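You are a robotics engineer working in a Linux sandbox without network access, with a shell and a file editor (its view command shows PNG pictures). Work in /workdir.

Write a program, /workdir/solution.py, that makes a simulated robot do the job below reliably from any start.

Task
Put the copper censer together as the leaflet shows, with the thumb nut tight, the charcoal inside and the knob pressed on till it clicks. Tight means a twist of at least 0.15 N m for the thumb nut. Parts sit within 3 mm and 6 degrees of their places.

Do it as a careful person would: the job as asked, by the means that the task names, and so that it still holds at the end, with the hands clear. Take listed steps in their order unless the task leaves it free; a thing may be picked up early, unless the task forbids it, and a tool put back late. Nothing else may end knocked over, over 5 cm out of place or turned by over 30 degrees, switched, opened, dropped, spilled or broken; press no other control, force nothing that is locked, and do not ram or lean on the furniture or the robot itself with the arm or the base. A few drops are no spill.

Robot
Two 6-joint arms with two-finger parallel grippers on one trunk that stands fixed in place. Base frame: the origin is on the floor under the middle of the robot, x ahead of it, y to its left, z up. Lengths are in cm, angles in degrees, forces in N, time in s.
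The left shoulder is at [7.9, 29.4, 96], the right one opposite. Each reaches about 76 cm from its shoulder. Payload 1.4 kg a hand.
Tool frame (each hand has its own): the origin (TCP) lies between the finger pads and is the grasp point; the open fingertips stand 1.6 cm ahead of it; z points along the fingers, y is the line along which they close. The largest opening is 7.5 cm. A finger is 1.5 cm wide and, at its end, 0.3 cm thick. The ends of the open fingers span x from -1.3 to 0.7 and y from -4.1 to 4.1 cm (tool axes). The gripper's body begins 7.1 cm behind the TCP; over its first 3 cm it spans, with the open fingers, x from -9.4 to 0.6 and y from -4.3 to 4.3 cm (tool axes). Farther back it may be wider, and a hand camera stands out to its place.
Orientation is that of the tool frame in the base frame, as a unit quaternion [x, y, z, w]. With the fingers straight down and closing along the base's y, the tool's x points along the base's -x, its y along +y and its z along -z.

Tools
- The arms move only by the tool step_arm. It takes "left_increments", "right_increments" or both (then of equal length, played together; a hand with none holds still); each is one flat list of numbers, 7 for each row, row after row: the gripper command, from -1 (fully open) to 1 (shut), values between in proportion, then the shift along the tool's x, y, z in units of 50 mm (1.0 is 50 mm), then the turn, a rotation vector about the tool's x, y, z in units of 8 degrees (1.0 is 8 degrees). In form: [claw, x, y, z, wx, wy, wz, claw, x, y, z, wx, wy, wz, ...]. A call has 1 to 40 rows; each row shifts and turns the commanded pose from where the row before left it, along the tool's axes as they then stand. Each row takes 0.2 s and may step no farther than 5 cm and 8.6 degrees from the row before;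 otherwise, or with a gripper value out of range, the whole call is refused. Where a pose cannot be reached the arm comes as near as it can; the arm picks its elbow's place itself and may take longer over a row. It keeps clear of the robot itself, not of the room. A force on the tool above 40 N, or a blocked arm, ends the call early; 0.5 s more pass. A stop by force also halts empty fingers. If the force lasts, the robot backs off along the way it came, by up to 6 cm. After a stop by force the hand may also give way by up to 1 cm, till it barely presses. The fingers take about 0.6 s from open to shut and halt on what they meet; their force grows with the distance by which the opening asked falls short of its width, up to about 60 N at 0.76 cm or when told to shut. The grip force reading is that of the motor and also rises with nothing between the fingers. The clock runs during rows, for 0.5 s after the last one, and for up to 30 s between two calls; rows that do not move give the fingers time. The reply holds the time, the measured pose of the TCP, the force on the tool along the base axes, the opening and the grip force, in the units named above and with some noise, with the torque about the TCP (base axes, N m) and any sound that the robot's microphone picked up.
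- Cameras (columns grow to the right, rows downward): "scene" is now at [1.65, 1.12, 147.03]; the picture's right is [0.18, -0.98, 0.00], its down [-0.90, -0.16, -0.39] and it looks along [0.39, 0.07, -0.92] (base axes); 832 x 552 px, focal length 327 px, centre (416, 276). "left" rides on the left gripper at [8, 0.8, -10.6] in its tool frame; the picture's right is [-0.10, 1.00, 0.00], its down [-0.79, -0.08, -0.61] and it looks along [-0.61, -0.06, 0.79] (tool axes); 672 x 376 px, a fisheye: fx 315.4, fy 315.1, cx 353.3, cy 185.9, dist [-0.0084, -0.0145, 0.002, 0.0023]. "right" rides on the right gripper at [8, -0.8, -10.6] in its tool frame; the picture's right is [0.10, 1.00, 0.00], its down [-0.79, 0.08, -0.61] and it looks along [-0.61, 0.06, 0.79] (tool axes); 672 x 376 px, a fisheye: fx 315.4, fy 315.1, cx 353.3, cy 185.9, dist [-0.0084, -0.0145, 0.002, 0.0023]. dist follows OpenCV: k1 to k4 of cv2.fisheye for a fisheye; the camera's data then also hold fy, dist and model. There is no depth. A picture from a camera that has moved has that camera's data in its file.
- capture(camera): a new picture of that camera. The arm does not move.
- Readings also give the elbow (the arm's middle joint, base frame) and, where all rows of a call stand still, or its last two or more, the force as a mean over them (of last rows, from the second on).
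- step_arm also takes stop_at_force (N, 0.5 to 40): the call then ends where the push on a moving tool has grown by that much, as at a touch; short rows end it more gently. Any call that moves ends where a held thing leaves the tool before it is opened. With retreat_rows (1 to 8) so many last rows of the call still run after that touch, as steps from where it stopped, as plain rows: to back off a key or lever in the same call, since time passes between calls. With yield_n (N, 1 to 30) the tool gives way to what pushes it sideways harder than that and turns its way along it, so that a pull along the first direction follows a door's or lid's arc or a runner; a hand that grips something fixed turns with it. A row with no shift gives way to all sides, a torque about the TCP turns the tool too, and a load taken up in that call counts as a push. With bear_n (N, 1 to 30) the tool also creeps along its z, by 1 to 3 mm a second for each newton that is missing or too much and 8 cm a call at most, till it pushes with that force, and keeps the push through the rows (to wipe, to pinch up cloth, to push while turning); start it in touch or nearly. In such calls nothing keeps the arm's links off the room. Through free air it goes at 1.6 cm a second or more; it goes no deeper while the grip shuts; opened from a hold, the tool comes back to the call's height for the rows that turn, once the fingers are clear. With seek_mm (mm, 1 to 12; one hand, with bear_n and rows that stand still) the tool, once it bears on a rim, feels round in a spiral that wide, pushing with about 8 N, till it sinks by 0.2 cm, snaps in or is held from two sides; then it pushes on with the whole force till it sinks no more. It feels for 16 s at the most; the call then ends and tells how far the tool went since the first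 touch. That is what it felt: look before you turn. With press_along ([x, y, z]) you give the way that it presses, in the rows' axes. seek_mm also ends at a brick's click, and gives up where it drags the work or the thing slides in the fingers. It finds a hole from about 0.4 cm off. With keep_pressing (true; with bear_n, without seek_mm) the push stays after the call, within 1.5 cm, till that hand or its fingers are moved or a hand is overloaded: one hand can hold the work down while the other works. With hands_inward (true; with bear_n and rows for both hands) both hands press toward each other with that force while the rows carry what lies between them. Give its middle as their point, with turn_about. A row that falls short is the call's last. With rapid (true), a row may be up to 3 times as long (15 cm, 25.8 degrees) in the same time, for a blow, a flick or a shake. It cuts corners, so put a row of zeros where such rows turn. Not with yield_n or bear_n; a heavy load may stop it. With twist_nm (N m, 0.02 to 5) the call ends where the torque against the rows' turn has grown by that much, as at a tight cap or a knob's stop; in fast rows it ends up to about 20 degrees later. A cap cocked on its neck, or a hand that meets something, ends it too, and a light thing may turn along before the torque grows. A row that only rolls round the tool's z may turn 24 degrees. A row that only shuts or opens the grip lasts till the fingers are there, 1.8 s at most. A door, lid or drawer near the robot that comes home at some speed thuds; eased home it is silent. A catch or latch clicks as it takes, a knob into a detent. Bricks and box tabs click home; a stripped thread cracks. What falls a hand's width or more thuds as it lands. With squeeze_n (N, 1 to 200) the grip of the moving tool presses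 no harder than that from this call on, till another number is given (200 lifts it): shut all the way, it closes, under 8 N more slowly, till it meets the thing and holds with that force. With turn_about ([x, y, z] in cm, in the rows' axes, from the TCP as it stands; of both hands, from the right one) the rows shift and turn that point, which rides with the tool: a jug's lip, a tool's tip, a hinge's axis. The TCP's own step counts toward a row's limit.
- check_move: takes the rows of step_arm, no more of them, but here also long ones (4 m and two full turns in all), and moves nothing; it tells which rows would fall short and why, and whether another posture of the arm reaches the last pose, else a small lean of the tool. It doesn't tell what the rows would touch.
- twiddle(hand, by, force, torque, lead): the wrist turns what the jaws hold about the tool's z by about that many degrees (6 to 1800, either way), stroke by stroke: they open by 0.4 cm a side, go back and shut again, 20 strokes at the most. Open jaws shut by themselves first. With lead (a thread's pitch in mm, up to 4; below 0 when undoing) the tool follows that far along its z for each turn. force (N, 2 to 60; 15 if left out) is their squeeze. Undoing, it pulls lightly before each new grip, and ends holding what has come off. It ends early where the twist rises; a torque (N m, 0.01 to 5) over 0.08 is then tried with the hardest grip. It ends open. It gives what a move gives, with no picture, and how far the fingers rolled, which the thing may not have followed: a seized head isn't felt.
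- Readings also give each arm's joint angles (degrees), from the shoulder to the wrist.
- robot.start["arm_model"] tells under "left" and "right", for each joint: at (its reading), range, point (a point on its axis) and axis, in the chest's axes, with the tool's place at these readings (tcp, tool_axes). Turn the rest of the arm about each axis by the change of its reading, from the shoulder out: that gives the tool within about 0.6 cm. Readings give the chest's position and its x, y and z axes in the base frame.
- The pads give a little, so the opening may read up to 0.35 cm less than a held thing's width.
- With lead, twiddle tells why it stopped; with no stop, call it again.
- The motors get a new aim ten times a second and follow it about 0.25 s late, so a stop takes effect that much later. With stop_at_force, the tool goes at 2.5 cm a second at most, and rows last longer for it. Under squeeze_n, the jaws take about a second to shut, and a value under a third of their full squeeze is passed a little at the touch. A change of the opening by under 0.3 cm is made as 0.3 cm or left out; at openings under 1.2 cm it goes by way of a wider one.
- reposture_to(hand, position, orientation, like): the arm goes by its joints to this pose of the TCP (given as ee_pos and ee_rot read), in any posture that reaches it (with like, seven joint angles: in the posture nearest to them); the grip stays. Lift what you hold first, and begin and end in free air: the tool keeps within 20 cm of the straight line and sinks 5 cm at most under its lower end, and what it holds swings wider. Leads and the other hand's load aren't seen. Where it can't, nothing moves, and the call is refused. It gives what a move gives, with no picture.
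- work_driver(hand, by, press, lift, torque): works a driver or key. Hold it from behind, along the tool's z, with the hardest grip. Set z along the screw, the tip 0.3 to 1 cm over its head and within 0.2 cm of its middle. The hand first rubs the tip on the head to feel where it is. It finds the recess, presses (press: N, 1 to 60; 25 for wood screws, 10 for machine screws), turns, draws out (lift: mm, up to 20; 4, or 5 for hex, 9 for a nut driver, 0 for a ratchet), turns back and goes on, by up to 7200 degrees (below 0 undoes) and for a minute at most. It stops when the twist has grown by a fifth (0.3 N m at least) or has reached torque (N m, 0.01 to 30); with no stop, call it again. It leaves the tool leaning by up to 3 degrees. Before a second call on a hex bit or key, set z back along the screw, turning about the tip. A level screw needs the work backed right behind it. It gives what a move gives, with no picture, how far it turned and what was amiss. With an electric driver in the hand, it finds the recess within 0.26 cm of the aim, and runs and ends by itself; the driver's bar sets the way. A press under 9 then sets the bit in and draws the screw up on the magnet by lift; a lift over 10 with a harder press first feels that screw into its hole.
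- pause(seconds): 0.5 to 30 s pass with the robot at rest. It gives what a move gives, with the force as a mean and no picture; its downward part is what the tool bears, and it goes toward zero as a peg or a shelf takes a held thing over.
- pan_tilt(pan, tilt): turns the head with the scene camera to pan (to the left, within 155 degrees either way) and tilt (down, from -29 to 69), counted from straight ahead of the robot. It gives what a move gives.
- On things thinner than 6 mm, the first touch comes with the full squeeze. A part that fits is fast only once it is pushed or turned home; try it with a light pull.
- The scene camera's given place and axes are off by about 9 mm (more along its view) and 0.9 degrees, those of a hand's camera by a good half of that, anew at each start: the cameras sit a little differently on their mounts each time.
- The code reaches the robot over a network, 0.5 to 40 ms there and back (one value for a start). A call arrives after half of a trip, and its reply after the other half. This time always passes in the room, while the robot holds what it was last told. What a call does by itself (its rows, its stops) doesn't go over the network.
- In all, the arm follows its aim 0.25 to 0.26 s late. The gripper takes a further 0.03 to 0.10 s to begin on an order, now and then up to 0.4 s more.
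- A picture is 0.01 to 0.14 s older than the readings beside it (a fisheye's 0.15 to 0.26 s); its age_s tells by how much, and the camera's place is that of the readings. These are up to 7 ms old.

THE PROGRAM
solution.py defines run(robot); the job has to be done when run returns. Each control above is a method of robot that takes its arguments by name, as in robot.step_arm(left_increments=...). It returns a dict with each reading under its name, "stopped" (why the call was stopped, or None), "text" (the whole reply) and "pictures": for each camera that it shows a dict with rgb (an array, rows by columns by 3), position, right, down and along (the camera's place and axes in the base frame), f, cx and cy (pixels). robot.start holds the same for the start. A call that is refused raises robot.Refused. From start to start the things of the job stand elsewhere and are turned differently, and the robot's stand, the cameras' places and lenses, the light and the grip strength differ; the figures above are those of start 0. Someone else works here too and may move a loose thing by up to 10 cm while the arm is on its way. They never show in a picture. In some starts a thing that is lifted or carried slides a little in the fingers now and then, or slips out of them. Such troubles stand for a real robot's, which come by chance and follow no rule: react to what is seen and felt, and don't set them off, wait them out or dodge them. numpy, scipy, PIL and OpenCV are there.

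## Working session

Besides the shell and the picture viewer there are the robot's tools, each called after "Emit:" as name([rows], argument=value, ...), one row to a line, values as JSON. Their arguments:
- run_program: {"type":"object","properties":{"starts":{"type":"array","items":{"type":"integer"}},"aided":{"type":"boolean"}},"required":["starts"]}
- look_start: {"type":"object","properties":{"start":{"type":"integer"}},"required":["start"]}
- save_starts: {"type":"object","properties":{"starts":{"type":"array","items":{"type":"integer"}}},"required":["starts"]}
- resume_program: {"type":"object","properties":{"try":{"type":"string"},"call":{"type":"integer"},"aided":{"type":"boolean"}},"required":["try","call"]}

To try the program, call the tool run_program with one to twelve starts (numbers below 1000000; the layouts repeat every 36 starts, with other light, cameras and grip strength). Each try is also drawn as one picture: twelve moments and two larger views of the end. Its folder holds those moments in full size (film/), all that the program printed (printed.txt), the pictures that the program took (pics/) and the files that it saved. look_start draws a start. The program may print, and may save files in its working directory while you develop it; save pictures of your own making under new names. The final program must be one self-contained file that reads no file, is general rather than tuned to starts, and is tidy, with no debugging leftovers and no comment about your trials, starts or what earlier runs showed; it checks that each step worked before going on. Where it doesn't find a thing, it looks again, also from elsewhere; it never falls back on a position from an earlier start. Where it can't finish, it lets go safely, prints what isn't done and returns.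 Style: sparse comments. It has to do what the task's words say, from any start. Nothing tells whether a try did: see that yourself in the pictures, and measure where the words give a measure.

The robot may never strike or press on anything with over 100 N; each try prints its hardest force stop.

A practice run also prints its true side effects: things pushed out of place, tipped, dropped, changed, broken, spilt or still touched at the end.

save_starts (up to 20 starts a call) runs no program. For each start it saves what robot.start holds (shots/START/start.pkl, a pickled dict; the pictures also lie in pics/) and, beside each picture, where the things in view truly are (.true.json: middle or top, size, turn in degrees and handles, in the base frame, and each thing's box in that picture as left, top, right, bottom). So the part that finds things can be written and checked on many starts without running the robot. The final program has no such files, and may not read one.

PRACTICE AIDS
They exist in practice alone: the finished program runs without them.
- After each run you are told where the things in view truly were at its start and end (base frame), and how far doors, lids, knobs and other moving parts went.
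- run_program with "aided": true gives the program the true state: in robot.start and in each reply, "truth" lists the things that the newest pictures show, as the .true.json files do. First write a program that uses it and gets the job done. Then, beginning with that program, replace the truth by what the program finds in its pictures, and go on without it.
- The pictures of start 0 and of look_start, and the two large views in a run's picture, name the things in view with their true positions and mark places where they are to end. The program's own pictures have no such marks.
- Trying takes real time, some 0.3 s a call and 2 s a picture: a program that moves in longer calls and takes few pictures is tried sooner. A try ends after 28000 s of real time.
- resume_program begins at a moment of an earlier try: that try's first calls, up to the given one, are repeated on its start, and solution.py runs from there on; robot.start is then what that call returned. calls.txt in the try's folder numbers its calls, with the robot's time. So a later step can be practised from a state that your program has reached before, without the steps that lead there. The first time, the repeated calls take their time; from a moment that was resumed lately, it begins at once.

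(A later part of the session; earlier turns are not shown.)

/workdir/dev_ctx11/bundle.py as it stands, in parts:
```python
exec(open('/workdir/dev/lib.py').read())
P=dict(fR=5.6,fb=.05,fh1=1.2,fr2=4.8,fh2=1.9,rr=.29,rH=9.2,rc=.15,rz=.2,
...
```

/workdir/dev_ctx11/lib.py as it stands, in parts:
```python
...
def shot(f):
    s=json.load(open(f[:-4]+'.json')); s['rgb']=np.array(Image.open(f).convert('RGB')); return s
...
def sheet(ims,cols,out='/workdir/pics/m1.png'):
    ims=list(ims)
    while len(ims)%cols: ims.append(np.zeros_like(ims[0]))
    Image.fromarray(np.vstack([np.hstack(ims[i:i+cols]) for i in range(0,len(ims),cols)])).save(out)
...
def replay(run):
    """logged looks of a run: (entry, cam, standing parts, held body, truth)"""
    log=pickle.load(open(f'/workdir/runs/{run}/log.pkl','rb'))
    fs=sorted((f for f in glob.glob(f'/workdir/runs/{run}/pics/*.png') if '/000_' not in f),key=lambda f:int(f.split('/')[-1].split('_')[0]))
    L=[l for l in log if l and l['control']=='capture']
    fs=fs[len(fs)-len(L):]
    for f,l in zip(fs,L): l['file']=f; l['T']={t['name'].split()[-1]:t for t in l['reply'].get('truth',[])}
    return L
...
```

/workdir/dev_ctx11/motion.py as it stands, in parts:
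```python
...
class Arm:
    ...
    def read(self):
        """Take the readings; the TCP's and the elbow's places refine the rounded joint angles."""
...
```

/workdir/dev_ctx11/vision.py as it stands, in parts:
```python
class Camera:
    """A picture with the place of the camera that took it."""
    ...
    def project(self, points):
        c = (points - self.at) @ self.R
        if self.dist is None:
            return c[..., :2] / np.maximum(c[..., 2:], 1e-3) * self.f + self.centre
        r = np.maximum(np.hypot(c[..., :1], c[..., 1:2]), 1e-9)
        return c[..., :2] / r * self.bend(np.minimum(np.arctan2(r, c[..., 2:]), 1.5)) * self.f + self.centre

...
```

```bash
cd /workdir; cat dev/vision.py dev/sight.py; cat dev/dbg.py; cat dev/lib.py | head -80
```

```text
class Camera:
    """A picture with the place of the camera that took it."""

    def __init__(self, shot):
        self.rgb = np.asarray(shot['rgb'], np.float32)
        self.size = np.array(self.rgb.shape[1::-1])
        self.at = np.array(shot['position'], float)
        self.R = Rotation.from_matrix(np.array([shot['right'], shot['down'], shot['along']]).T).as_matrix()
        self.f = np.array([shot['f'], shot.get('fy', shot['f'])])
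        self.centre = np.array([shot['cx'], shot['cy']])
        self.dist = np.array(shot['dist']) if shot.get('model') == 'fisheye' else None

    def bend(self, angle):
        return angle * (1 + sum(k * angle ** (2 * i + 2) for i, k in enumerate(self.dist)))

    def project(self, points):
        c = (points - self.at) @ self.R
        if self.dist is None:
            return c[..., :2] / np.maximum(c[..., 2:], 1e-3) * self.f + self.centre
        r = np.maximum(np.hypot(c[..., :1], c[..., 1:2]), 1e-9)
        return c[..., :2] / r * self.bend(np.minimum(np.arctan2(r, c[..., 2:]), 1.5)) * self.f + self.centre

    def rays(self, pixels):
        m = (pixels - self.centre) / self.f
        if self.dist is None:
            return unit(np.concatenate([m, np.ones_like(m[..., :1])], -1)) @ self.R.T
        r = np.maximum(np.linalg.norm(m, axis=-1, keepdims=True), 1e-9)
        angle = r.copy()
        for _ in range(6):
            angle += r - self.bend(angle)
        return np.concatenate([m / r * np.sin(angle), np.cos(angle)], -1) @ self.R.T

    def sees(self, pixels, margin=3):
        inside = np.all((pixels >= margin) & (pixels < self.size - margin), -1)
        if self.dist is not None:
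            inside &= np.linalg.norm((pixels - self.centre) / self.f, axis=-1) < 1.03
        return inside


def sample(image, pixels):
    pixels = pixels.astype(np.float32)
    return cv2.remap(image, pixels[..., 0], pixels[..., 1], cv2.INTER_LINEAR, borderMode=cv2.BORDER_REPLICATE)


class Shape:
    """A solid of revolution. Each piece is a material with its profile (r, z), run with the solid on the left."""

    def __init__(self, *pieces, creases=(), solid=True, mark=None):
        a, b, stuff, joined = [], [], [], []
        for material, profile in pieces:
            profile = np.array(profile, float).reshape(-1, 2)
            a += list(profile[:-1])
            b += list(profile[1:])
            stuff += [material] * (len(profile) - 1)
            joined += [True] * (len(profile) - 2) + [False]
        self.solid, self.mark, self.creases = solid, mark, np.array(creases, float).reshape(-1, 2)
        self.a, self.b, self.stuff = np.array(a), np.array(b), np.array(stuff)
        self.run = unit(self.b - self.a)
        self.normal = np.c_[self.run[:, 1], -self.run[:, 0]]
        self.radius, self.height = np.maximum(self.a, self.b).max(0)
        self.corners = [i for i in np.flatnonzero(joined) if self.run[i] @ self.normal[i + 1] > 0]

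    def depth(self, up):
        """How far the shape reaches below the middle of its underside when its axis stands along `up`."""
        return (np.r_[self.a, self.b] @ [np.hypot(up[0], up[1]), -up[2]]).max()

    def hit(self, eye, rays):
        """Distance along each ray to the surface and the piece of the profile that it meets; in the shape's frame."""
        d = rays[:, None, :]
        nr, nz = self.normal.T
        c = (self.normal * self.a).sum(1)
        g0, g1 = c - nz * eye[2], -nz * d[..., 2]
        A = nr ** 2 * (d[..., 0] ** 2 + d[..., 1] ** 2) - g1 ** 2
        B = nr ** 2 * (d[..., 0] * eye[0] + d[..., 1] * eye[1]) - g0 * g1
        C = nr ** 2 * (eye[0] ** 2 + eye[1] ** 2) - g0 ** 2
        square = np.where(np.abs(nr) < 1e-6, 0, B * B - A * C)
        root = np.sqrt(np.maximum(square, 0))
        best = np.full(A.shape, np.inf)
        for sign in (-1, 1):
            t = (-B + sign * root) / np.where(np.abs(A) < 1e-12, 1e-12, A)
            r = np.hypot(eye[0] + t * d[..., 0], eye[1] + t * d[..., 1]) - self.a[:, 0]
            z = eye[2] + t * d[..., 2] - self.a[:, 1]
            along = r * self.run[:, 0] + z * self.run[:, 1]
            on = (square >= 0) & (t > 0) & (np.abs(r * nr + z * nz) < 1e-4)
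            on &= (along >= 0) & (along <= np.linalg.norm(self.b - self.a, axis=1))
            best = np.where(on, np.minimum(best, t), best)
        return best.min(1), best.argmin(1)

    def edges(self, eye, gap):
        """Points where an edge may show, with tangent, outward way, piece of the profile and whether it is a crease."""
        rho, phi0 = max(np.hypot(eye[0], eye[1]), 1e-6), np.arctan2(eye[1], eye[0])
        nr, nz = self.normal.T
        level = nr * self.a[:, 0] - nz * (eye[2] - self.a[:, 1])
        out = []

        def add(r, z, phi, n, circle, i, crease):
            c, s, o = np.cos(phi + phi0), np.sin(phi + phi0), np.ones_like(phi)
            tangent = [-s, c, 0 * o] if circle else [self.run[i, 0] * c, self.run[i, 0] * s, self.run[i, 1] * o]
            out.append(np.c_[r * c, r * s, z * o, *tangent, n[0] * c, n[0] * s, n[1] * o, i * o, crease * o])

        def around(r):
            n = max(12, int(2 * np.pi * r / gap))
            return (np.arange(n) + 0.5) * 2 * np.pi / n

        for i in self.corners:
            phi = around(self.b[i, 0])
            phi = phi[(nr[i] * rho * np.cos(phi) > level[i]) != (nr[i + 1] * rho * np.cos(phi) > level[i + 1])]
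            add(*self.b[i], phi, self.normal[i] + self.normal[i + 1], True, i, False)
        for i in np.flatnonzero((nr > 0.05) & (np.abs(level) < nr * rho)):
            n = int(np.linalg.norm(self.b[i] - self.a[i]) / gap + 0.5)
            r, z = (self.a[i] + (np.arange(n)[:, None] + 0.5) / max(n, 1) * (self.b[i] - self.a[i])).T
            for sign in (-1, 1):
                add(r, z, np.full(n, sign * np.arccos(level[i] / (nr[i] * rho))), self.normal[i], False, i, False)
        for r, z in self.creases:
            add(r, z, around(max(r, 0.6)), (-1, 0), True, np.linalg.norm(self.b - (r, z), axis=1).argmin(), True)
        out = np.vstack(out)
        return out[:, :3], out[:, 3:6], out[:, 6:9], out[:, 9].astype(int), out[:, 10] > 0


class Body:
    """A shape standing at `at` (the middle of its underside), with its axis along `up`."""

    def __init__(self, shape, at, up=UP):
        self.shape, self.at, self.up = shape, np.array(at, float), unit(np.array(up, float))

    def axes(self):
        x = unit(np.cross([0.0, 1.0, 0.0] if abs(self.up[1]) < 0.9 else UP, self.up))
        return np.c_[x, np.cross(self.up, x), self.up]

    def point(self, height):
        return self.at + height * self.up

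    def middle(self):
        return self.point(self.shape.height / 2)

    def top(self):
        return self.at[2] + self.shape.depth(-self.up)

    def tilt(self):
        return np.degrees(np.arctan2(np.hypot(self.up[0], self.up[1]), self.up[2]))

    def heading(self):
        """The heading of a hand that leans as the body does."""
        return np.degrees(np.arctan2(-self.up[1], -self.up[0]))

    def moved(self, R, shift):
        return Body(self.shape, R @ self.at + shift, R @ self.up)

    def hit(self, eye, rays):
        R = self.axes()
        return self.shape.hit((eye - self.at) @ R, rays @ R)

    def overlaps(self, other, eye):
        ways = [body.middle() - eye for body in (self, other)]
        sizes = [np.hypot(body.shape.radius, body.shape.height / 2) for body in (self, other)]
        spread = sum(np.arcsin(min(size / np.linalg.norm(way), 1)) for size, way in zip(sizes, ways))
        return unit(ways[0]) @ unit(ways[1]) > np.cos(spread)

    def outline(self, cam, others=(), gap=2.5):
        """Visible edge points: in space, in the picture, their outward normals there, materials, and creases."""
        R = self.axes()
        pixel = np.linalg.norm(self.middle() - cam.at) / cam.f[0]
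        X, tangent, way, piece, crease = self.shape.edges((cam.at - self.at) @ R, gap * pixel)
        X, tangent, way = X @ R.T + self.at, tangent @ R.T, way @ R.T
        far = np.linalg.norm(X - cam.at, axis=1)
        out = unit(np.cross(tangent, X - cam.at))
        out *= np.where((out * way).sum(1) < 0, -1, 1)[:, None]
        keep = self.hit(cam.at, unit(X - cam.at + out * 0.004 * ~crease[:, None]))[0] > far - 0.12
        behind, what = self.hit(cam.at, unit(X + 1.5 * pixel * out - cam.at))
        stuff = self.shape.stuff[piece]
        keep &= crease | np.isinf(behind) | (self.shape.stuff[what] != stuff)
        for other in filter(lambda other: self.overlaps(other, cam.at), others):
            for step in (-2, 2):
                behind, what = other.hit(cam.at, unit(X + step * pixel * out - cam.at))
                keep &= behind > far
                if step > 0:
                    keep &= crease | np.isinf(behind) | (other.shape.stuff[what] != stuff)
        uv = cam.project(X)
        along = unit(cam.project(X + 0.01 * tangent) - uv + 1e-12)
        normal = np.c_[along[:, 1], -along[:, 0]]
        normal *= np.sign(((cam.project(X + 0.01 * out) - uv) * normal).sum(1))[:, None]
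        keep &= cam.sees(uv)
        return X[keep], uv[keep], normal[keep], stuff[keep], crease[keep]


def resting(shape, place, yaw, tilt):
    """A tipped shape that touches the table, with its middle over a place."""
    up = tipping(yaw, tilt) @ UP
    return Body(shape, np.r_[place[:2] - up[:2] * shape.height / 2, TABLE + shape.depth(up)], up)


def ramp(x, a, b):
    return np.clip((x - a) / (b - a), 0, 1)


def table_colour(cam):
    """The grey of the table's middle, which the other colours are measured against."""
    grid = np.stack(np.meshgrid(np.arange(43, 55, 0.5), np.arange(-20, 20, 0.5), [TABLE]), -1).reshape(1, -1, 3)
    uv = cam.project(grid)
    px = sample(cv2.blur(cam.rgb, (3, 3)), uv)[cam.sees(uv)]
    px = px[px.mean(1) > 0.6 * np.percentile(px.mean(1), 75)]
    tint = np.log((px[:, 0] + px[:, 1] + 8) / (px[:, 2] + 4))
    return np.median(px[tint <= np.percentile(tint, 50)], 0)


def materials(cam, grey):
    """For each material, a map of how much each pixel looks like it."""
    c = np.log((cv2.GaussianBlur(cam.rgb, (0, 0), 0.7) + 4) / (grey + 4)).astype(np.float32)
    u, v, light = c[..., 0] - c[..., 1], c[..., 1] - c[..., 2], c[..., 1]
    yellow = ramp(v - 1.3 * u, 0.12, 0.32)
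    red = ramp(u, 0.14, 0.22) * (1 - yellow)
    shiny = u + 0.25 * light
    smooth = cv2.GaussianBlur(np.dstack([u, v]), (0, 0), 1.0)
    return {'green': ramp(u, -0.035, -0.075) * ramp(v, 0.03, 0.09) * ramp(light, -1.1, -0.8),
            'brass': yellow * ramp(u, 0.0, 0.08),
            'copper': red * ramp(shiny, 0.12, 0.24),
            'wood': red * ramp(shiny, 0.36, 0.22) * ramp(light, -0.25, -0.5),
            'black': ramp(light, -0.65, -0.9) * ramp(u, 0.2, 0.1),
            'light': light, 'red': u,
            'table': ramp(np.abs(smooth[..., 0]), 0.09, 0.05) * ramp(np.abs(smooth[..., 1]), 0.08, 0.05)
            * ramp(light, -0.8, -0.6) * ramp(light, 0.3, 0.2)}


def stuff_along(cam, stuff, pixels):
    out = np.zeros(pixels.shape[:2], np.float32)
    for material in set(stuff):
        out[stuff == material] = sample(cam.looks[material], pixels[stuff == material])
    return out


def stuff_across(cam, stuff, inner, outer):
    """How much both sides of an edge look like its material.

    Where shadow, sheen or mirrored copper spoil the colour of black and wooden parts, the other side is the measure."""
    (dark, light), (tint, red) = ([sample(cam.looks[key], side) for side in (inner, outer)] for key in ('light', 'red'))
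    black, wood = (stuff == 'black')[:, None], (stuff == 'wood')[:, None]
    mirroring = black * ramp(dark, -1.2, -1.6) * ramp(tint, 0.6, 0.45) * ramp(red - tint, 0.08, 0.2)
    sheen = black * ramp(light - dark, 0.2, 0.4) * ramp(np.abs(tint), 0.1, 0.06)
    sheen = (sheen + wood * ramp(tint - red, 0.08, 0.14) * ramp(tint, 0.3, 0.2)) * ramp(dark, -0.3, -0.5)
    alike = np.where(black, ramp(light - dark, 0.4, 0.15), 1)
    inside = np.maximum(stuff_along(cam, stuff, inner), np.maximum(mirroring, sheen))
    return inside, stuff_along(cam, stuff, outer) * alike


def search(cam, bodies, reach, others=(), scales=(1.0,)):
    """Slide the bodies' outline over the picture, up to `reach` cm; gives the best score and the shift in space."""
    uv, normal, stuff, core = [], [], [], []
    for body in bodies:
        _, at, out, material, crease = body.outline(cam, [b for b in [*bodies, *others] if b is not body])
        uv, normal, stuff = [*uv, *at[~crease]], [*normal, *out[~crease]], [*stuff, *material[~crease]]
        core += list((at[~crease] + cam.project(body.middle())) / 2)
    if len(uv) < 12:
        return None, np.zeros(3)
    uv, normal, stuff, core = (np.array(v)[::1 + len(uv) // 90] for v in (uv, normal, stuff, core))
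    middle = np.mean([body.middle() for body in bodies], 0)
    far, centre = np.linalg.norm(middle - cam.at), cam.project(middle)
    pixel = far / cam.f[0]
    band = np.clip(0.14 * max(body.shape.radius for body in bodies) / pixel, 1.5, 4)
    n = min(int(reach / pixel / (0.6 * band)) + 1, 60)
    steps = np.arange(-n, n + 1) * 0.6 * band
    shifts = np.stack(np.meshgrid(steps, steps), -1).reshape(1, -1, 2)
    best = (-1.0, None, None)
    for scale in scales:
        at, deep = (centre + (p - centre) * scale for p in (uv, core))
        inner, outer = stuff_across(cam, stuff, *((at + side * band * normal)[:, None] + shifts for side in (-1, 1)))
        within = stuff_along(cam, stuff, deep[:, None] + shifts)
        shown = 1 - sample(cam.hidden, at[:, None] + shifts)
        share = 0.25 * (len(bodies) == 1 and bodies[0].shape.solid)
        score = (shown * ((1 - share) * inner + share * within - outer)).sum(0)
        score /= np.maximum(shown.sum(0), 0.45 * len(at))
        if score.max() > best[0]:
            best = (float(score.max()), shifts[0, score.argmax()], scale)
    score, shift, scale = best
    return score, cam.at + cam.rays(centre + shift) * far / scale - middle


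def match(cam, body, others, reach):
    """Look across the outline for the picture's edges; gives the points, normals, offsets in pixels and weights."""
    X, uv, normal, stuff, crease = body.outline(cam, others)
    keep = sample(cam.hidden, uv[None])[0] < 0.5 if len(X) else slice(None)
    X, uv, normal, stuff, crease = X[keep], uv[keep], normal[keep], stuff[keep], crease[keep]
    if not len(X):
        return X, normal, np.zeros(0), np.zeros(0), crease
    s = np.arange(-reach - 3, reach + 3.1, 0.5)
    line = uv[:, None] + s[:, None] * normal[:, None]
    beside = normal[:, None, ::-1] * [1, -1]
    colour = sum(sample(cam.rgb, line + k * beside) for k in (-1, 0, 1)) / 3
    change = colour[:, 8:-4] - colour[:, 4:-8]
    slope = np.linalg.norm(colour[:, 2:] - colour[:, :-2], axis=2)
    slope = cv2.GaussianBlur(slope, (5, 1), 1.0)
    inside, outside = stuff_across(cam, stuff, line[:, 1:-11], line[:, 11:-1])
    fits = np.where(crease[:, None], inside * ramp(-change.sum(2) / (colour[:, 4:-8].sum(2) + 20), 0.03, 0.3),
                    np.clip(inside - outside, 0, 1))
    mid = slope[:, 5:-5]
    peak = (mid >= slope[:, 4:-6]) & (mid > slope[:, 6:-4])
    merit = peak * fits * np.sqrt(mid) * np.exp(-0.5 * (s[6:-6] / reach) ** 2)
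    rows, k = np.arange(len(X)), merit.argmax(1)
    a, b, c = (slope[rows, k + 5 + i] for i in (-1, 0, 1))
    offset = s[k + 6] + 0.25 * (a - c) / np.minimum(a - 2 * b + c, -1e-6)
    weight = (merit[rows, k] > 0) * ramp(fits[rows, k], 0.15, 0.6) * ramp(b, 2, 9)
    return X, normal, np.where(weight > 0, offset, 0), weight, crease


def pull(cam, X, normal):
    """How many pixels each edge point moves along its normal for each cm that it moves in space."""
    uv = cam.project(X)
    return np.stack([((cam.project(X + 1e-3 * e) - uv) * normal).sum(1) * 1e3 for e in np.eye(3)], 1)


def on_edges(offset, weight, crease):
    """How many points of an outline lie on an edge of the picture."""
    return ((weight > 0.05) & (np.abs(offset) < 1.0) & ~crease).sum()


def evidence(cam, body, others, reach):
    """The edges found for a body: points, pulls, offsets, weights for a fit, and the share that fits."""
    X, normal, offset, weight, crease = match(cam, body, others, reach)
    share = on_edges(offset, weight, crease) / max((~crease).sum(), 15)
    weight = weight / (1 + (offset / (0.25 * reach)) ** 2) ** 2
    return X, pull(cam, X, normal), offset, weight / 0.4 ** 2 / (1 + weight.sum() / 50), share


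def fit_body(cam, body, others, loose, tilt, reaches=(6, 4, 3, 2, 2)):
    """Fit a body's place and axis to the picture, within about `loose` cm and `tilt` degrees of where it is."""
    prior = np.diag(1 / np.r_[np.ones(3) * loose, np.ones(3) * np.radians(tilt)] ** 2)
    middle, x = body.middle(), np.zeros(6)
    for reach in (*reaches, 0):
        fitted = body.moved(turn(x[3:]), middle + x[:3] - turn(x[3:]) @ middle)
        if reach:
            X, G, offset, weight, share = evidence(cam, fitted, others, reach)
            J = np.c_[G, np.cross(X - middle - x[:3], G)]
            x += np.linalg.solve(J.T @ (J * weight[:, None]) + prior, J.T @ (weight * offset) - prior @ x)
    return fitted, share


def find_mark(cam, body, reach):
    """Shift a black body to where the picture best shows its round mark; gives the contrast and the shifted body."""
    height, radius, gain, _ = body.shape.mark
    steps = np.arange(-reach, reach, 0.025)
    shifts = np.stack(np.meshgrid(steps, steps, [0]), -1).reshape(-1, 1, 3)
    shifts = shifts[np.linalg.norm(shifts[:, 0], axis=1) < reach]
    blue = np.log(cv2.GaussianBlur(cam.rgb[..., 2], (0, 0), 0.7) + 4)
    centres, around = body.point(height) + shifts, ring(48) @ body.axes().T
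    circles = [cam.project(centres + around * (radius + band)) for band in (-0.09, 0.09)]
    shown = 1 - sample(cam.hidden, circles[1])
    contrast = (shown * np.tanh(gain * (sample(blue, circles[0]) - sample(blue, circles[1])))).sum(1)
    contrast /= np.maximum(shown.sum(1), 24)
    return contrast.max(), body.moved(np.eye(3), np.median(shifts[contrast > contrast.max() - 0.01, 0], 0))


def find_propped(cam, pan):
    """The same for the charcoal propped on the pan's rim, which gets the benefit of the doubt."""
    at = np.r_[pan.at[:2], TABLE + SEATS['disc'] + 0.37]
    finds = [find_mark(cam, Body(SHAPES['disc'], at + 0.72 * way, unit(UP - 0.22 * way)), 0.15) for way in ring(16)]
    contrast, body = max(finds, key=lambda find: find[0])
    return contrast + 0.08, body


def inner_edges(cam, body):
    """How clearly the picture has edges along the circles inside a body's outline, more than just beside them."""
    image, scores = np.log(cv2.GaussianBlur(cam.rgb, (0, 0), 0.7) + 12), [0.0]
    for r, z in np.unique(body.shape.b[body.shape.b[:, 0] > 0.1], axis=0):
        X = body.point(z) + ring(48) @ body.axes().T * r
        uv = cam.project(X)
        normal = unit(np.roll(uv, 1, 0) - np.roll(uv, -1, 0))[:, ::-1] * [1, -1]
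        line = uv[:, None] + np.arange(-4.5, 4.6, 1.5)[:, None] * normal[:, None]
        shown = body.hit(cam.at, unit(X - cam.at))[0] > np.linalg.norm(X - cam.at, axis=1) - 0.12
        shown &= (sample(cam.hidden, line) < 0.5).all(1) & cam.sees(uv)
        if r > 0.5:
            shown &= np.isfinite(body.hit(cam.at, cam.rays(line[:, [0, -1]]).reshape(-1, 3))[0]).reshape(-1, 2).all(1)
        colour = sample(image, line)
        steps = np.linalg.norm(colour[:, 2:] - colour[:, :-2], axis=2)
        scores.append((shown * np.tanh(8 * (steps[:, 2] - (steps[:, 0] + steps[:, 4]) / 2))).mean())
    return sum(scores)

import pickle, time
np.set_printoptions(precision=2, suppress=True, linewidth=200)
LOG = []
TRUTH = {}
_call = Link.call
def _logged(self, control, **k):
    r = _call(self, control, **k)
    LOG.append(dict(n=len(LOG)+1, control=control, args=k, reply={a: b for a, b in r.items() if a != 'pictures'},
                    arms={a.name: dict(q=a.q.copy(), aim=a.aim.copy(), p=a.p.copy(), R=a.R.copy(), w=a.width, sag=a.sag.copy()) for a in self.arms}))
    extra = {a: b for a, b in r.items() if a not in self.robot.start and a not in ('taken', 'truth', 'pictures', 'text', 'stopped') and 'allow a turn' not in a and 'mean force' not in a and a != 'stops so far' and not a.startswith('stopped in')}
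    if r.get('stopped') or extra: dbg('  !', control, r.get('stopped'), extra)
    if r.get('truth'):
        TRUTH.clear(); TRUTH.update(truth(r))
    return r
Link.call = _logged
def savelog(): pickle.dump(LOG, open('log.pkl', 'wb'))
def truth(r): return {t['name'].split()[-1]: t for t in r['truth']}
_F = open('dbg.txt', 'w')
def dbg(*a): print(len(LOG), *a, file=_F, flush=True)
def true_at(n): t = TRUTH[n]; return np.r_[t['centre'][:2], t['foot_top_z'][0]]
def dbg_look(bench, arm, cam, seen):
    bodies = list(seen) + ([arm.held()] if arm.load else [])
    LOG[-1]['look'] = dict(at=cam.at, R=cam.R, grey=arm.grey, p=arm.p, Rt=arm.R, w=arm.width, load=arm.load and arm.load.name,
        bodies={q.name: (q.at.copy(), q.up.copy()) for q in bench.standing()}, held=arm.load and (arm.held().at, arm.held().up), seen=[q.name for q in seen])
    msg = ''
    if arm.load and arm.load.name in TRUTH:
        n = arm.load.name; b = arm.held(); t = TRUTH[n]
        e = b.point(b.shape.height/2) - t['centre']
        msg = f"held {n} at {b.at} up {np.degrees(b.up[:2])} tilt {np.degrees(np.arccos(min(b.up[2],1))):.1f}/{t['tilt']} err {e}"
        if n != 'foot' and 'foot' in TRUTH: msg += f" rel-foot est {b.at[:2]-bench.parts['foot'].at[:2]} err {e[:2]-(bench.parts['foot'].at-true_at('foot'))[:2]}"
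    dbg('LOOK', arm.name, 'p', arm.p, 'shift', arm.shift, 'twist', np.degrees(arm.twist), ' '.join(f"{q.name}{(q.at-true_at(q.name))[:2]}" if q.name in TRUTH else q.name for q in seen), msg)
    im = (255*(cam.rgb/255)**.75).astype(np.uint8); im = cv2.resize(im, None, fx=2, fy=2, interpolation=cv2.INTER_CUBIC)
    allb = bench.standing() + bodies[len(seen):]
    for b in allb:
        if unit(b.at-cam.at) @ cam.R[:, 2] < .4: continue
        col = (255, 0, 255) if b not in bench.standing() else (0, 255, 255) if b in seen else (255, 0, 0)
        for u in b.outline(cam, [o for o in allb if o is not b], 4)[1]:
            cv2.circle(im, tuple(int(v*16) for v in u*2+.5), 14, col, -1, cv2.LINE_AA, 4)
    cv2.imwrite(f'look{len(LOG):03d}.jpg', im[::-1, ::-1, ::-1], [cv2.IMWRITE_JPEG_QUALITY, 88])
def tell(n, base):
    if n not in TRUTH or base not in TRUTH: return ''
    t, b = TRUTH[n], TRUTH[base]
    return f"TRUE {n} off {np.subtract(t['centre'][:2], b['centre'][:2]).round(2)} z {t['centre'][2] - SHAPES[n].height / 2 - TABLE - SEATS[n]:.2f} tilt {t['tilt']} rel {(t['yaw'] - b['yaw']) % 360:.0f} base yaw {b['yaw']:.0f}"
import os, sys, json, glob, pickle
from PIL import Image
for _f in ('motion','vision','shapes','sight','fingers','survey','seats','bench','plan'):
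    if os.path.exists(f'/workdir/dev/{_f}.py'): exec(compile(open(f'/workdir/dev/{_f}.py').read(), _f+'.py', 'exec'))
np.set_printoptions(precision=2, suppress=True, linewidth=170)
def shot(f):
    s=json.load(open(f[:-4]+'.json')); s['rgb']=np.array(Image.open(f).convert('RGB')); return s
def truth_of(st):
    th={}
    for c in ['scene','left','right']:
        for t in json.load(open(f'/workdir/shots/{st%36}/pics/000_{c}.true.json'))['things']: th[t['name'].split()[-1]]=t
    return {k:np.r_[t['centre'][:2],74.] for k,t in th.items() if k!='leaflet'}
def zoom(cam,bodies,size=330,pad=8,rot=True,gamma=.7,pts=None,box=None):
    O=[b.outline(cam,[o for o in bodies if o is not b]) for b in bodies]
    uv=np.vstack([o[1] for o in O]+[np.zeros((0,2))])
    if box is None:
        if not len(uv): return np.zeros((size,size,3),np.uint8)
        c=(uv.min(0)+uv.max(0))/2; h=(uv.max(0)-uv.min(0)).max()/2+pad
    else: c,h=np.array(box[:2]),box[2]
    s=size/2/h*(-1 if rot and cam.dist is not None else 1)
    M=np.array([[s,0,size/2-s*c[0]],[0,s,size/2-s*c[1]]])
    im=(255*(np.clip(cv2.warpAffine(cam.rgb,M,(size,size),flags=cv2.INTER_CUBIC),0,255)/255)**gamma).astype(np.uint8)
    for P,col in ((uv,(0,255,255)),(pts,(255,0,0))):
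        if P is not None:
            for p in P@M[:,:2].T+M[:,2]: cv2.circle(im,tuple(int(v*16) for v in p),14,col,-1,cv2.LINE_AA,4)
    return im
def sheet(ims,cols,out='/workdir/pics/m1.png'):
    ims=list(ims)
    while len(ims)%cols: ims.append(np.zeros_like(ims[0]))
    Image.fromarray(np.vstack([np.hstack(ims[i:i+cols]) for i in range(0,len(ims),cols)])).save(out)
def label(im,t): cv2.putText(im,t,(3,13),0,.45,(255,255,0),1,cv2.LINE_AA); return im
def shots(run):
    log=pickle.load(open(f'/workdir/runs/{run}/log.pkl','rb'))
    fs=sorted((f for f in glob.glob(f'/workdir/runs/{run}/pics/*.png') if '/000_' not in f),key=lambda f:int(f.split('/')[-1].split('_')[0]))
    L=[l for l in log if isinstance(l,dict) and l['control']=='capture']
    assert len(fs)==len(L),(len(fs),len(L))
    for f,l in zip(fs,L):
        l['file']=f; l['cam']=l['args']['camera']
        l['T']={t['name'].split()[-1]:np.r_[t['centre'][:2],t['foot_top_z'][0]] for t in l['reply'].get('truth',[]) if t['name']!='leaflet'}
    return L
CAL=[f'008_start{i}' for i in (3,7,10,17,25,31)]
def prep(f,grey=None):
    cam=Camera(shot(f)); cam.grey=table_colour(cam) if grey is None else grey
    cam.looks=materials(cam,cam.grey); cam.hidden=np.zeros(cam.rgb.shape[:2],np.float32); return cam
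def trust(offset, weight, reach): return weight / (1 + (offset / (0.22 * reach)) ** 2) ** 2
def camfit(cam,B,sched=(8,6,4,3,2,2)):
    '''true camera pose from bodies at their true places'''
    for reach in sched:
        H=np.diag([1/9]*3+[1/.1**2]*3); g=np.zeros(6); n=0;ss=0
        for b in B:
            X,nr,off,w,_=match(cam,b,[o for o in B if o is not b],reach)
            if len(X)<5: continue
            G=pull(cam,X,nr); J=-np.c_[G,np.cross(X-cam.at,G)]; w=trust(off,w,reach)
            H+=J.T@(J*w[:,None]); g+=J.T@(w*off); n+=w.sum(); ss+=(w*off**2).sum()
        d=np.linalg.solve(H,g); cam.at=cam.at+d[:3]; cam.R=turn(d[3:])@cam.R
    return n,(ss/max(n,1))**.5,np.sqrt(np.diag(np.linalg.inv(H)))*.5
def camstart(cam,B):
    P=[];U=[];W=[]
    for b in B:
        m=b.point(b.shape.height/2); far=np.linalg.norm(m-cam.at)
        if not cam.sees(cam.project(m),10): continue
        sc,nb=search(cam,b,.6+.1*far,scales=(.93,1,1.07))
        if sc>.5: P.append(m);U.append(cam.project(nb.point(b.shape.height/2)));W.append(sc)
    if not P: return 0
    from scipy.optimize import least_squares
    at,R=cam.at.copy(),cam.R.copy(); P=np.array(P);U=np.array(U)
    def f(x):
        cam.at=at+x[:3]; cam.R=turn(x[3:])@R
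        return np.r_[(cam.project(P)-U).ravel()/2,x[:3]/1.0,x[3:]/.06]
    f(least_squares(f,np.zeros(6),loss='soft_l1').x); return len(P)
def dbg(*a): pass
def dbg_look(*a): pass
def replay(run):
    """logged looks of a run: (entry, cam, standing parts, held body, truth)"""
    log=pickle.load(open(f'/workdir/runs/{run}/log.pkl','rb'))
    fs=sorted((f for f in glob.glob(f'/workdir/runs/{run}/pics/*.png') if '/000_' not in f),key=lambda f:int(f.split('/')[-1].split('_')[0]))
    L=[l for l in log if l and l['control']=='capture']
    fs=fs[len(fs)-len(L):]
    for f,l in zip(fs,L): l['file']=f; l['T']={t['name'].split()[-1]:t for t in l['reply'].get('truth',[])}
    return L
```

```bash
cd /workdir; for d in runs/0{29,31,33,37,40,46}_*; do if [ -f $d/dbg.txt ]; then awk -v d=$(basename $d) '/STEP/{step=$0} /PICK/{pick=$3; n++} /over \[/{over=1} /PICK/{over=0} /left the tool/{print d, "call", $1, "pick#" n, pick, "over=" over, "|", step}' $d/dbg.txt; fi; done; grep -H "slipped" runs/045_*/printed.txt
```

```text
029_start101 call 25 pick#1 foot over=0 | 13 STEP stand the foot within reach 24 3
029_start106 call 112 pick#3 bowl over=0 | 93 STEP put the bowl on the rod 110 8
031_start110 call 218 pick#6 nut over=0 | 200 STEP start the thumb nut 419 41
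031_start124 call 329 pick#6 nut over=1 | 240 STEP tighten the thumb nut 447 26
031_start124 call 329 pick#6 nut over=1 | 240 STEP tighten the thumb nut 447 26
031_start139 call 96 pick#3 dish over=0 | 82 STEP put the ash dish on the rod 173 17
033_start156 call 27 pick#1 foot over=0 | 11 STEP stand the foot within reach 26 5
033_start159 call 139 pick#3 dish over=1 | 99 STEP put the ash dish on the rod 135 13
033_start159 call 139 pick#3 dish over=1 | 99 STEP put the ash dish on the rod 135 13
033_start165 call 221 pick#6 nut over=0 | 205 STEP start the thumb nut 291 27
033_start211 call 194 pick#6 nut over=0 | 178 STEP start the thumb nut 318 45
040_start261 call 130 pick#4 bowl over=0 | 116 STEP put the bowl on the rod 32
040_start261 call 155 pick#5 bowl over=0 | 116 STEP put the bowl on the rod 32
040_start263 call 94 pick#3 dish over=0 | 82 STEP put the ash dish on the rod 35
040_start263 call 228 pick#7 nut over=0 | 184 STEP start the thumb nut 48
040_start267 call 322 pick#7 pan over=0 | 310 STEP stand the fire pan in the bowl 37
046_start304 call 337 pick#7 pan over=0 | 322 STEP stand the fire pan in the bowl 33
046_start311 call 398 pick#7 pan over=0 | 340 STEP stand the fire pan in the bowl 36
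runs/045_start287/printed.txt:Looking again: the bowl slipped out of the fingers.
runs/045_start288/printed.txt:Looking again: the bowl slipped out of the fingers.
runs/045_start288/printed.txt:Looking again: the fire pan slipped out of the fingers.
runs/045_start290/printed.txt:Looking again: the foot slipped out of the fingers.
runs/045_start290/printed.txt:Looking again: the thumb nut slipped out of the fingers.
runs/045_start291/printed.txt:Looking again: the bowl slipped out of the fingers.
runs/045_start295/printed.txt:Looking again: the ash dish slipped out of the fingers.
runs/045_start295/printed.txt:Looking again: the charcoal slipped out of the fingers.
```

```bash
cd /workdir; cat > dev/t50.py <<'E'
import pickle, glob, numpy as np
np.set_printoptions(precision=1, suppress=True)
for f in sorted(glob.glob('/workdir/runs/0[2-4][0-9]_*/log.pkl')):
    n=int(f.split('/')[3][:3])
    if n not in (29,31,33,37,40,46): continue
    try: L=pickle.load(open(f,'rb'))
    except Exception as e: continue
    T={}; tg=None
    for i,l in enumerate(L):
        if not l: continue
        r=l['reply']
        for t in r.get('truth') or []: T[t['name'].split()[-1]]=t
        if l['control']=='step_arm' and l['args'].get('squeeze_n',200)<200: tg=r.get('t')
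        st=r.get('stopped') or ''
        if 'left the tool' in st:
            a='left' if 'left_increments' in l['args'] else 'right'
            p=np.array(r[a+'_ee_pos']); foot=np.array(T['foot']['centre'])
            after={}
            for m in L[i+1:i+14]:
                for t in m['reply'].get('truth') or []: after[t['name'].split()[-1]]=t
            held=[m['look']['load'] for m in L[:i] if m and 'look' in m and m['look']['load']]
            print(f.split('/')[3], i+1, a, 'dt %.1f'%(r['t']-tg), 'p',p,'d foot %.1f'%np.linalg.norm((p-foot)[:2]), held[-1:] )
E
python3 dev/t50.py; ls runs | tail -40 | tr '\n' ' '
```

```text
029_start101 25 right dt 1.4 p [48.1 -4.4 87.1] d foot 1.7 []
029_start106 112 left dt 4.8 p [60.   6.7 89.7] d foot 23.1 ['bowl']
031_start110 218 right dt 4.4 p [34.  13.2 86.6] d foot 24.8 ['nut']
031_start124 329 right dt 3.3 p [44.6 -7.5 86.1] d foot 0.5 ['nut']
031_start139 96 left dt 4.4 p [49.  24.8 84.2] d foot 10.3 ['dish']
033_start156 27 left dt 7.0 p [47.   2.5 86.8] d foot 2.1 ['foot']
033_start159 139 left dt 26.3 p [41.  -2.5 84.6] d foot 2.5 ['dish']
033_start165 221 right dt 5.2 p [ 47.7 -26.7  87.6] d foot 21.2 ['nut']
033_start211 194 right dt 5.1 p [43.8 -3.1 79.6] d foot 16.0 ['nut']
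040_start261 130 left dt 4.9 p [38.5 27.8 88.1] d foot 13.1 ['bowl']
040_start261 155 left dt 5.0 p [37.8 24.  93.1] d foot 12.7 ['bowl']
040_start263 94 left dt 1.4 p [41.8 26.2 78. ] d foot 11.9 ['stem']
040_start263 228 left dt 4.6 p [40.8 -8.3 87.9] d foot 24.9 ['nut']
040_start267 322 right dt 1.6 p [ 39.5 -27.7  79.5] d foot 24.7 ['nut']
046_start304 337 right dt 6.4 p [ 50.1 -25.9  93.7] d foot 19.6 ['pan']
046_start311 398 right dt 3.1 p [41.5  5.2 88.6] d foot 1.4 ['pan']
040_start271 041_start269 042_start260 043_start260 044_start272 044_start273 044_start274 044_start275 044_start276 044_start277 044_start278 044_start279 044_start280 044_start281 044_start282 044_start283 045_start284 045_start285 045_start286 045_start287 045_start288 045_start289 045_start290 045_start291 045_start292 045_start293 045_start294 045_start295 046_start300 046_start301 046_start302 046_start303 046_start304 046_start305 046_start306 046_start307 046_start308 046_start309 046_start310 046_start311 
```

```bash
cd /workdir; for s in 301 304 307 310 311; do echo == $s; grep -E "found (pan|disc)|RETRY|landed|LIES|bounds|DROP" runs/046_start$s/dbg.txt | tail -n +2 | cut -c1-170 | tail -22 | head -14; done
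```

```text
== 301
528    landed disc 0.9867998361587524 0.9833529591560364
671 RETRY the charcoal slipped out of the fingers
678    landed disc 0.9815577864646912 0.9794051647186279
695 found disc 0.78 [37.49 36.94 74.  ] 0 [-3.31 27.24]
699    LIES disc 0.72:90/85 0.53:90/85 0.28:90/148 0.21:0/-180 0.19:90/106 0
702 RETRY the charcoal is not where it was
709    landed disc 0.9758301973342896 0.980312168598175
735 found disc 0.88 [49.17 36.14 75.64] 90 [ 8.92 26.12]
739    LIES disc 0.46:90/90 0.29:90/153 0.29:90/70 0.26:90/115 0.23:0/-180 0
742 RETRY the charcoal is not where it was
749    landed disc 0.9777728915214539 0.97779381275177
774 RETRY cannot find the charcoal
781    landed disc 0.9837787747383118 0.9811806082725525
806 RETRY cannot find the charcoal
== 304
441    landed pan 0.9945643544197083 0.7920036911964417
466 RETRY cannot find the fire pan
473    landed pan 0.9955177307128906 0.7928116321563721
482 found pan 0.78 [56.95 32.44 76.48] 90 
486    LIES pan  None
486 RETRY the fire pan is not where it was
493    landed pan 0.9871082305908203 0.7858127951622009
503 found pan 0.82 [54.55 31.18 76.48] 90 
507    LIES pan 0.43:90/89 0.43:90/-91 None
510 RETRY the fire pan is not where it was
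517    landed pan 0.9928551316261292 0.7905552387237549
527 found pan 0.81 [55.48 29.85 76.48] 90 
532    LIES pan 0.50:90/89 0.35:90/-91 None
535 RETRY the fire pan is not where it was
== 307
344 found pan 0.77 [50.93 30.24 76.48] 90 [13.77 32.44]
348    LIES pan 0.61:90/89 0.47:90/-91 0
351 RETRY the fire pan is not where it was
358    landed pan 0.9434861540794373 0.965272068977356
377 found pan 0.82 [ 39.48 -39.4   76.48] 90 [  0.68 -38.84]
380    LIES pan 0.29:90/-91 0.17:90/93 0.12:90/99 0.10:90/-8 0.10:90/171 0
380 RETRY the fire pan is not where it was
387    landed pan 0.9429258108139038 0.9699031114578247
390    LIES pan  0
390 RETRY the fire pan is not where it was
400    LIES pan 0.00:90/150 0.00:90/-30 0
400 RETRY the fire pan is not where it was
411    LIES pan 0.00:90/150 0.00:90/-30 0
411 RETRY the fire pan is not where it was
== 310
686    LIES disc 0.41:90/90 0
689 RETRY the charcoal is not where it was
696    landed disc 0.9693685173988342 0.9693685173988342
706 found disc 0.81 [48.45 28.63 75.64] 90 [12.21 26.91]
710    LIES disc 0.41:90/90 0
713 RETRY the charcoal is not where it was
720    landed disc 0.9748650789260864 0.9748650789260864
729 found disc 0.79 [49.25 27.72 75.64] 90 [11.81 26.32]
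733    LIES disc 0.64:90/83 0.38:90/106 0.29:90/72 0.21:90/153 0.21:90/29 0
736 RETRY the charcoal is not where it was
743    landed disc 0.9823489785194397 0.9823489785194397
752 found disc 0.8 [49.55 27.91 75.64] 90 [12.11 26.51]
756    LIES disc 0.53:90/85 0.34:90/77 0.25:90/111 0.20:90/149 0.19:90/-13 0
759 RETRY the charcoal is not where it was
== 311
577    LIES disc  0
577 RETRY the charcoal is not where it was
584    landed disc 0.9871947169303894 0.9819983243942261
595 found disc 0.9 [47.18 41.78 75.64] 90 [ 5.88 34.44]
599    LIES disc  0
599 RETRY the charcoal is not where it was
606    landed disc 0.9831783771514893 0.9829914569854736
615 found disc 0.88 [46.98 42.1  75.64] 90 [ 6.   34.85]
619    LIES disc 0.23:90/85 0
619 RETRY the charcoal is not where it was
626    landed disc 0.9862253069877625 0.9874109029769897
635 found disc 0.81 [47.   41.92 75.64] 90 [ 6.02 34.66]
640    LIES disc 0.23:90/85 0
640 RETRY the charcoal is not where it was
```

```bash
cd /workdir; cat dev/mont.py; python3 - <<'E'
import sys, glob
exec(open('/workdir/dev/lib.py').read())
ims=[]
for run,n,at in (('046_start301',695,[37.49,36.94,74.6]),('046_start301',735,[49.17,36.14,75.64]),('046_start304',503,[54.55,31.18,76.5]),('046_start307',377,[39.48,-39.4,76.5]),('046_start310',729,[49.25,27.72,75.64]),('046_start311',595,[47.18,41.78,75.64])):
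    L=[l for l in replay(run) if l['n']<=n][-1]
    cam=Camera(shot(L['file'])); cam.at,cam.R=L['look']['at'],L['look']['R']
    im=cam.rgb.astype(np.uint8).copy(); u=cam.project(np.array(at))
    cv2.circle(im,tuple(int(v) for v in u),18,(255,0,255),1)
    ims.append(im[::-1,::-1].copy())
sheet(ims,2)
E
```

```text
import sys,glob
from PIL import Image, ImageDraw
def mont(fs,out='pics/m1.png',cols=3,rot=True,scale=1.0,crop=None):
    ims=[]
    for f in fs:
        im=Image.open(f).convert('RGB')
        if crop: im=im.crop(crop)
        if rot and 'scene' not in f: im=im.rotate(180)
        if scale!=1: im=im.resize((int(im.width*scale),int(im.height*scale)),Image.LANCZOS)
        ImageDraw.Draw(im).text((3,3),f.split('/')[-1],fill=(255,255,0))
        ims.append(im)
    w=max(i.width for i in ims);h=max(i.height for i in ims)
    W=Image.new('RGB',(w*min(cols,len(ims)),h*((len(ims)+cols-1)//cols)))
    for k,i in enumerate(ims): W.paste(i,((k%cols)*w,(k//cols)*h))
    W.save(out)
if __name__=='__main__':
    mont(sys.argv[1:],rot=False)
```

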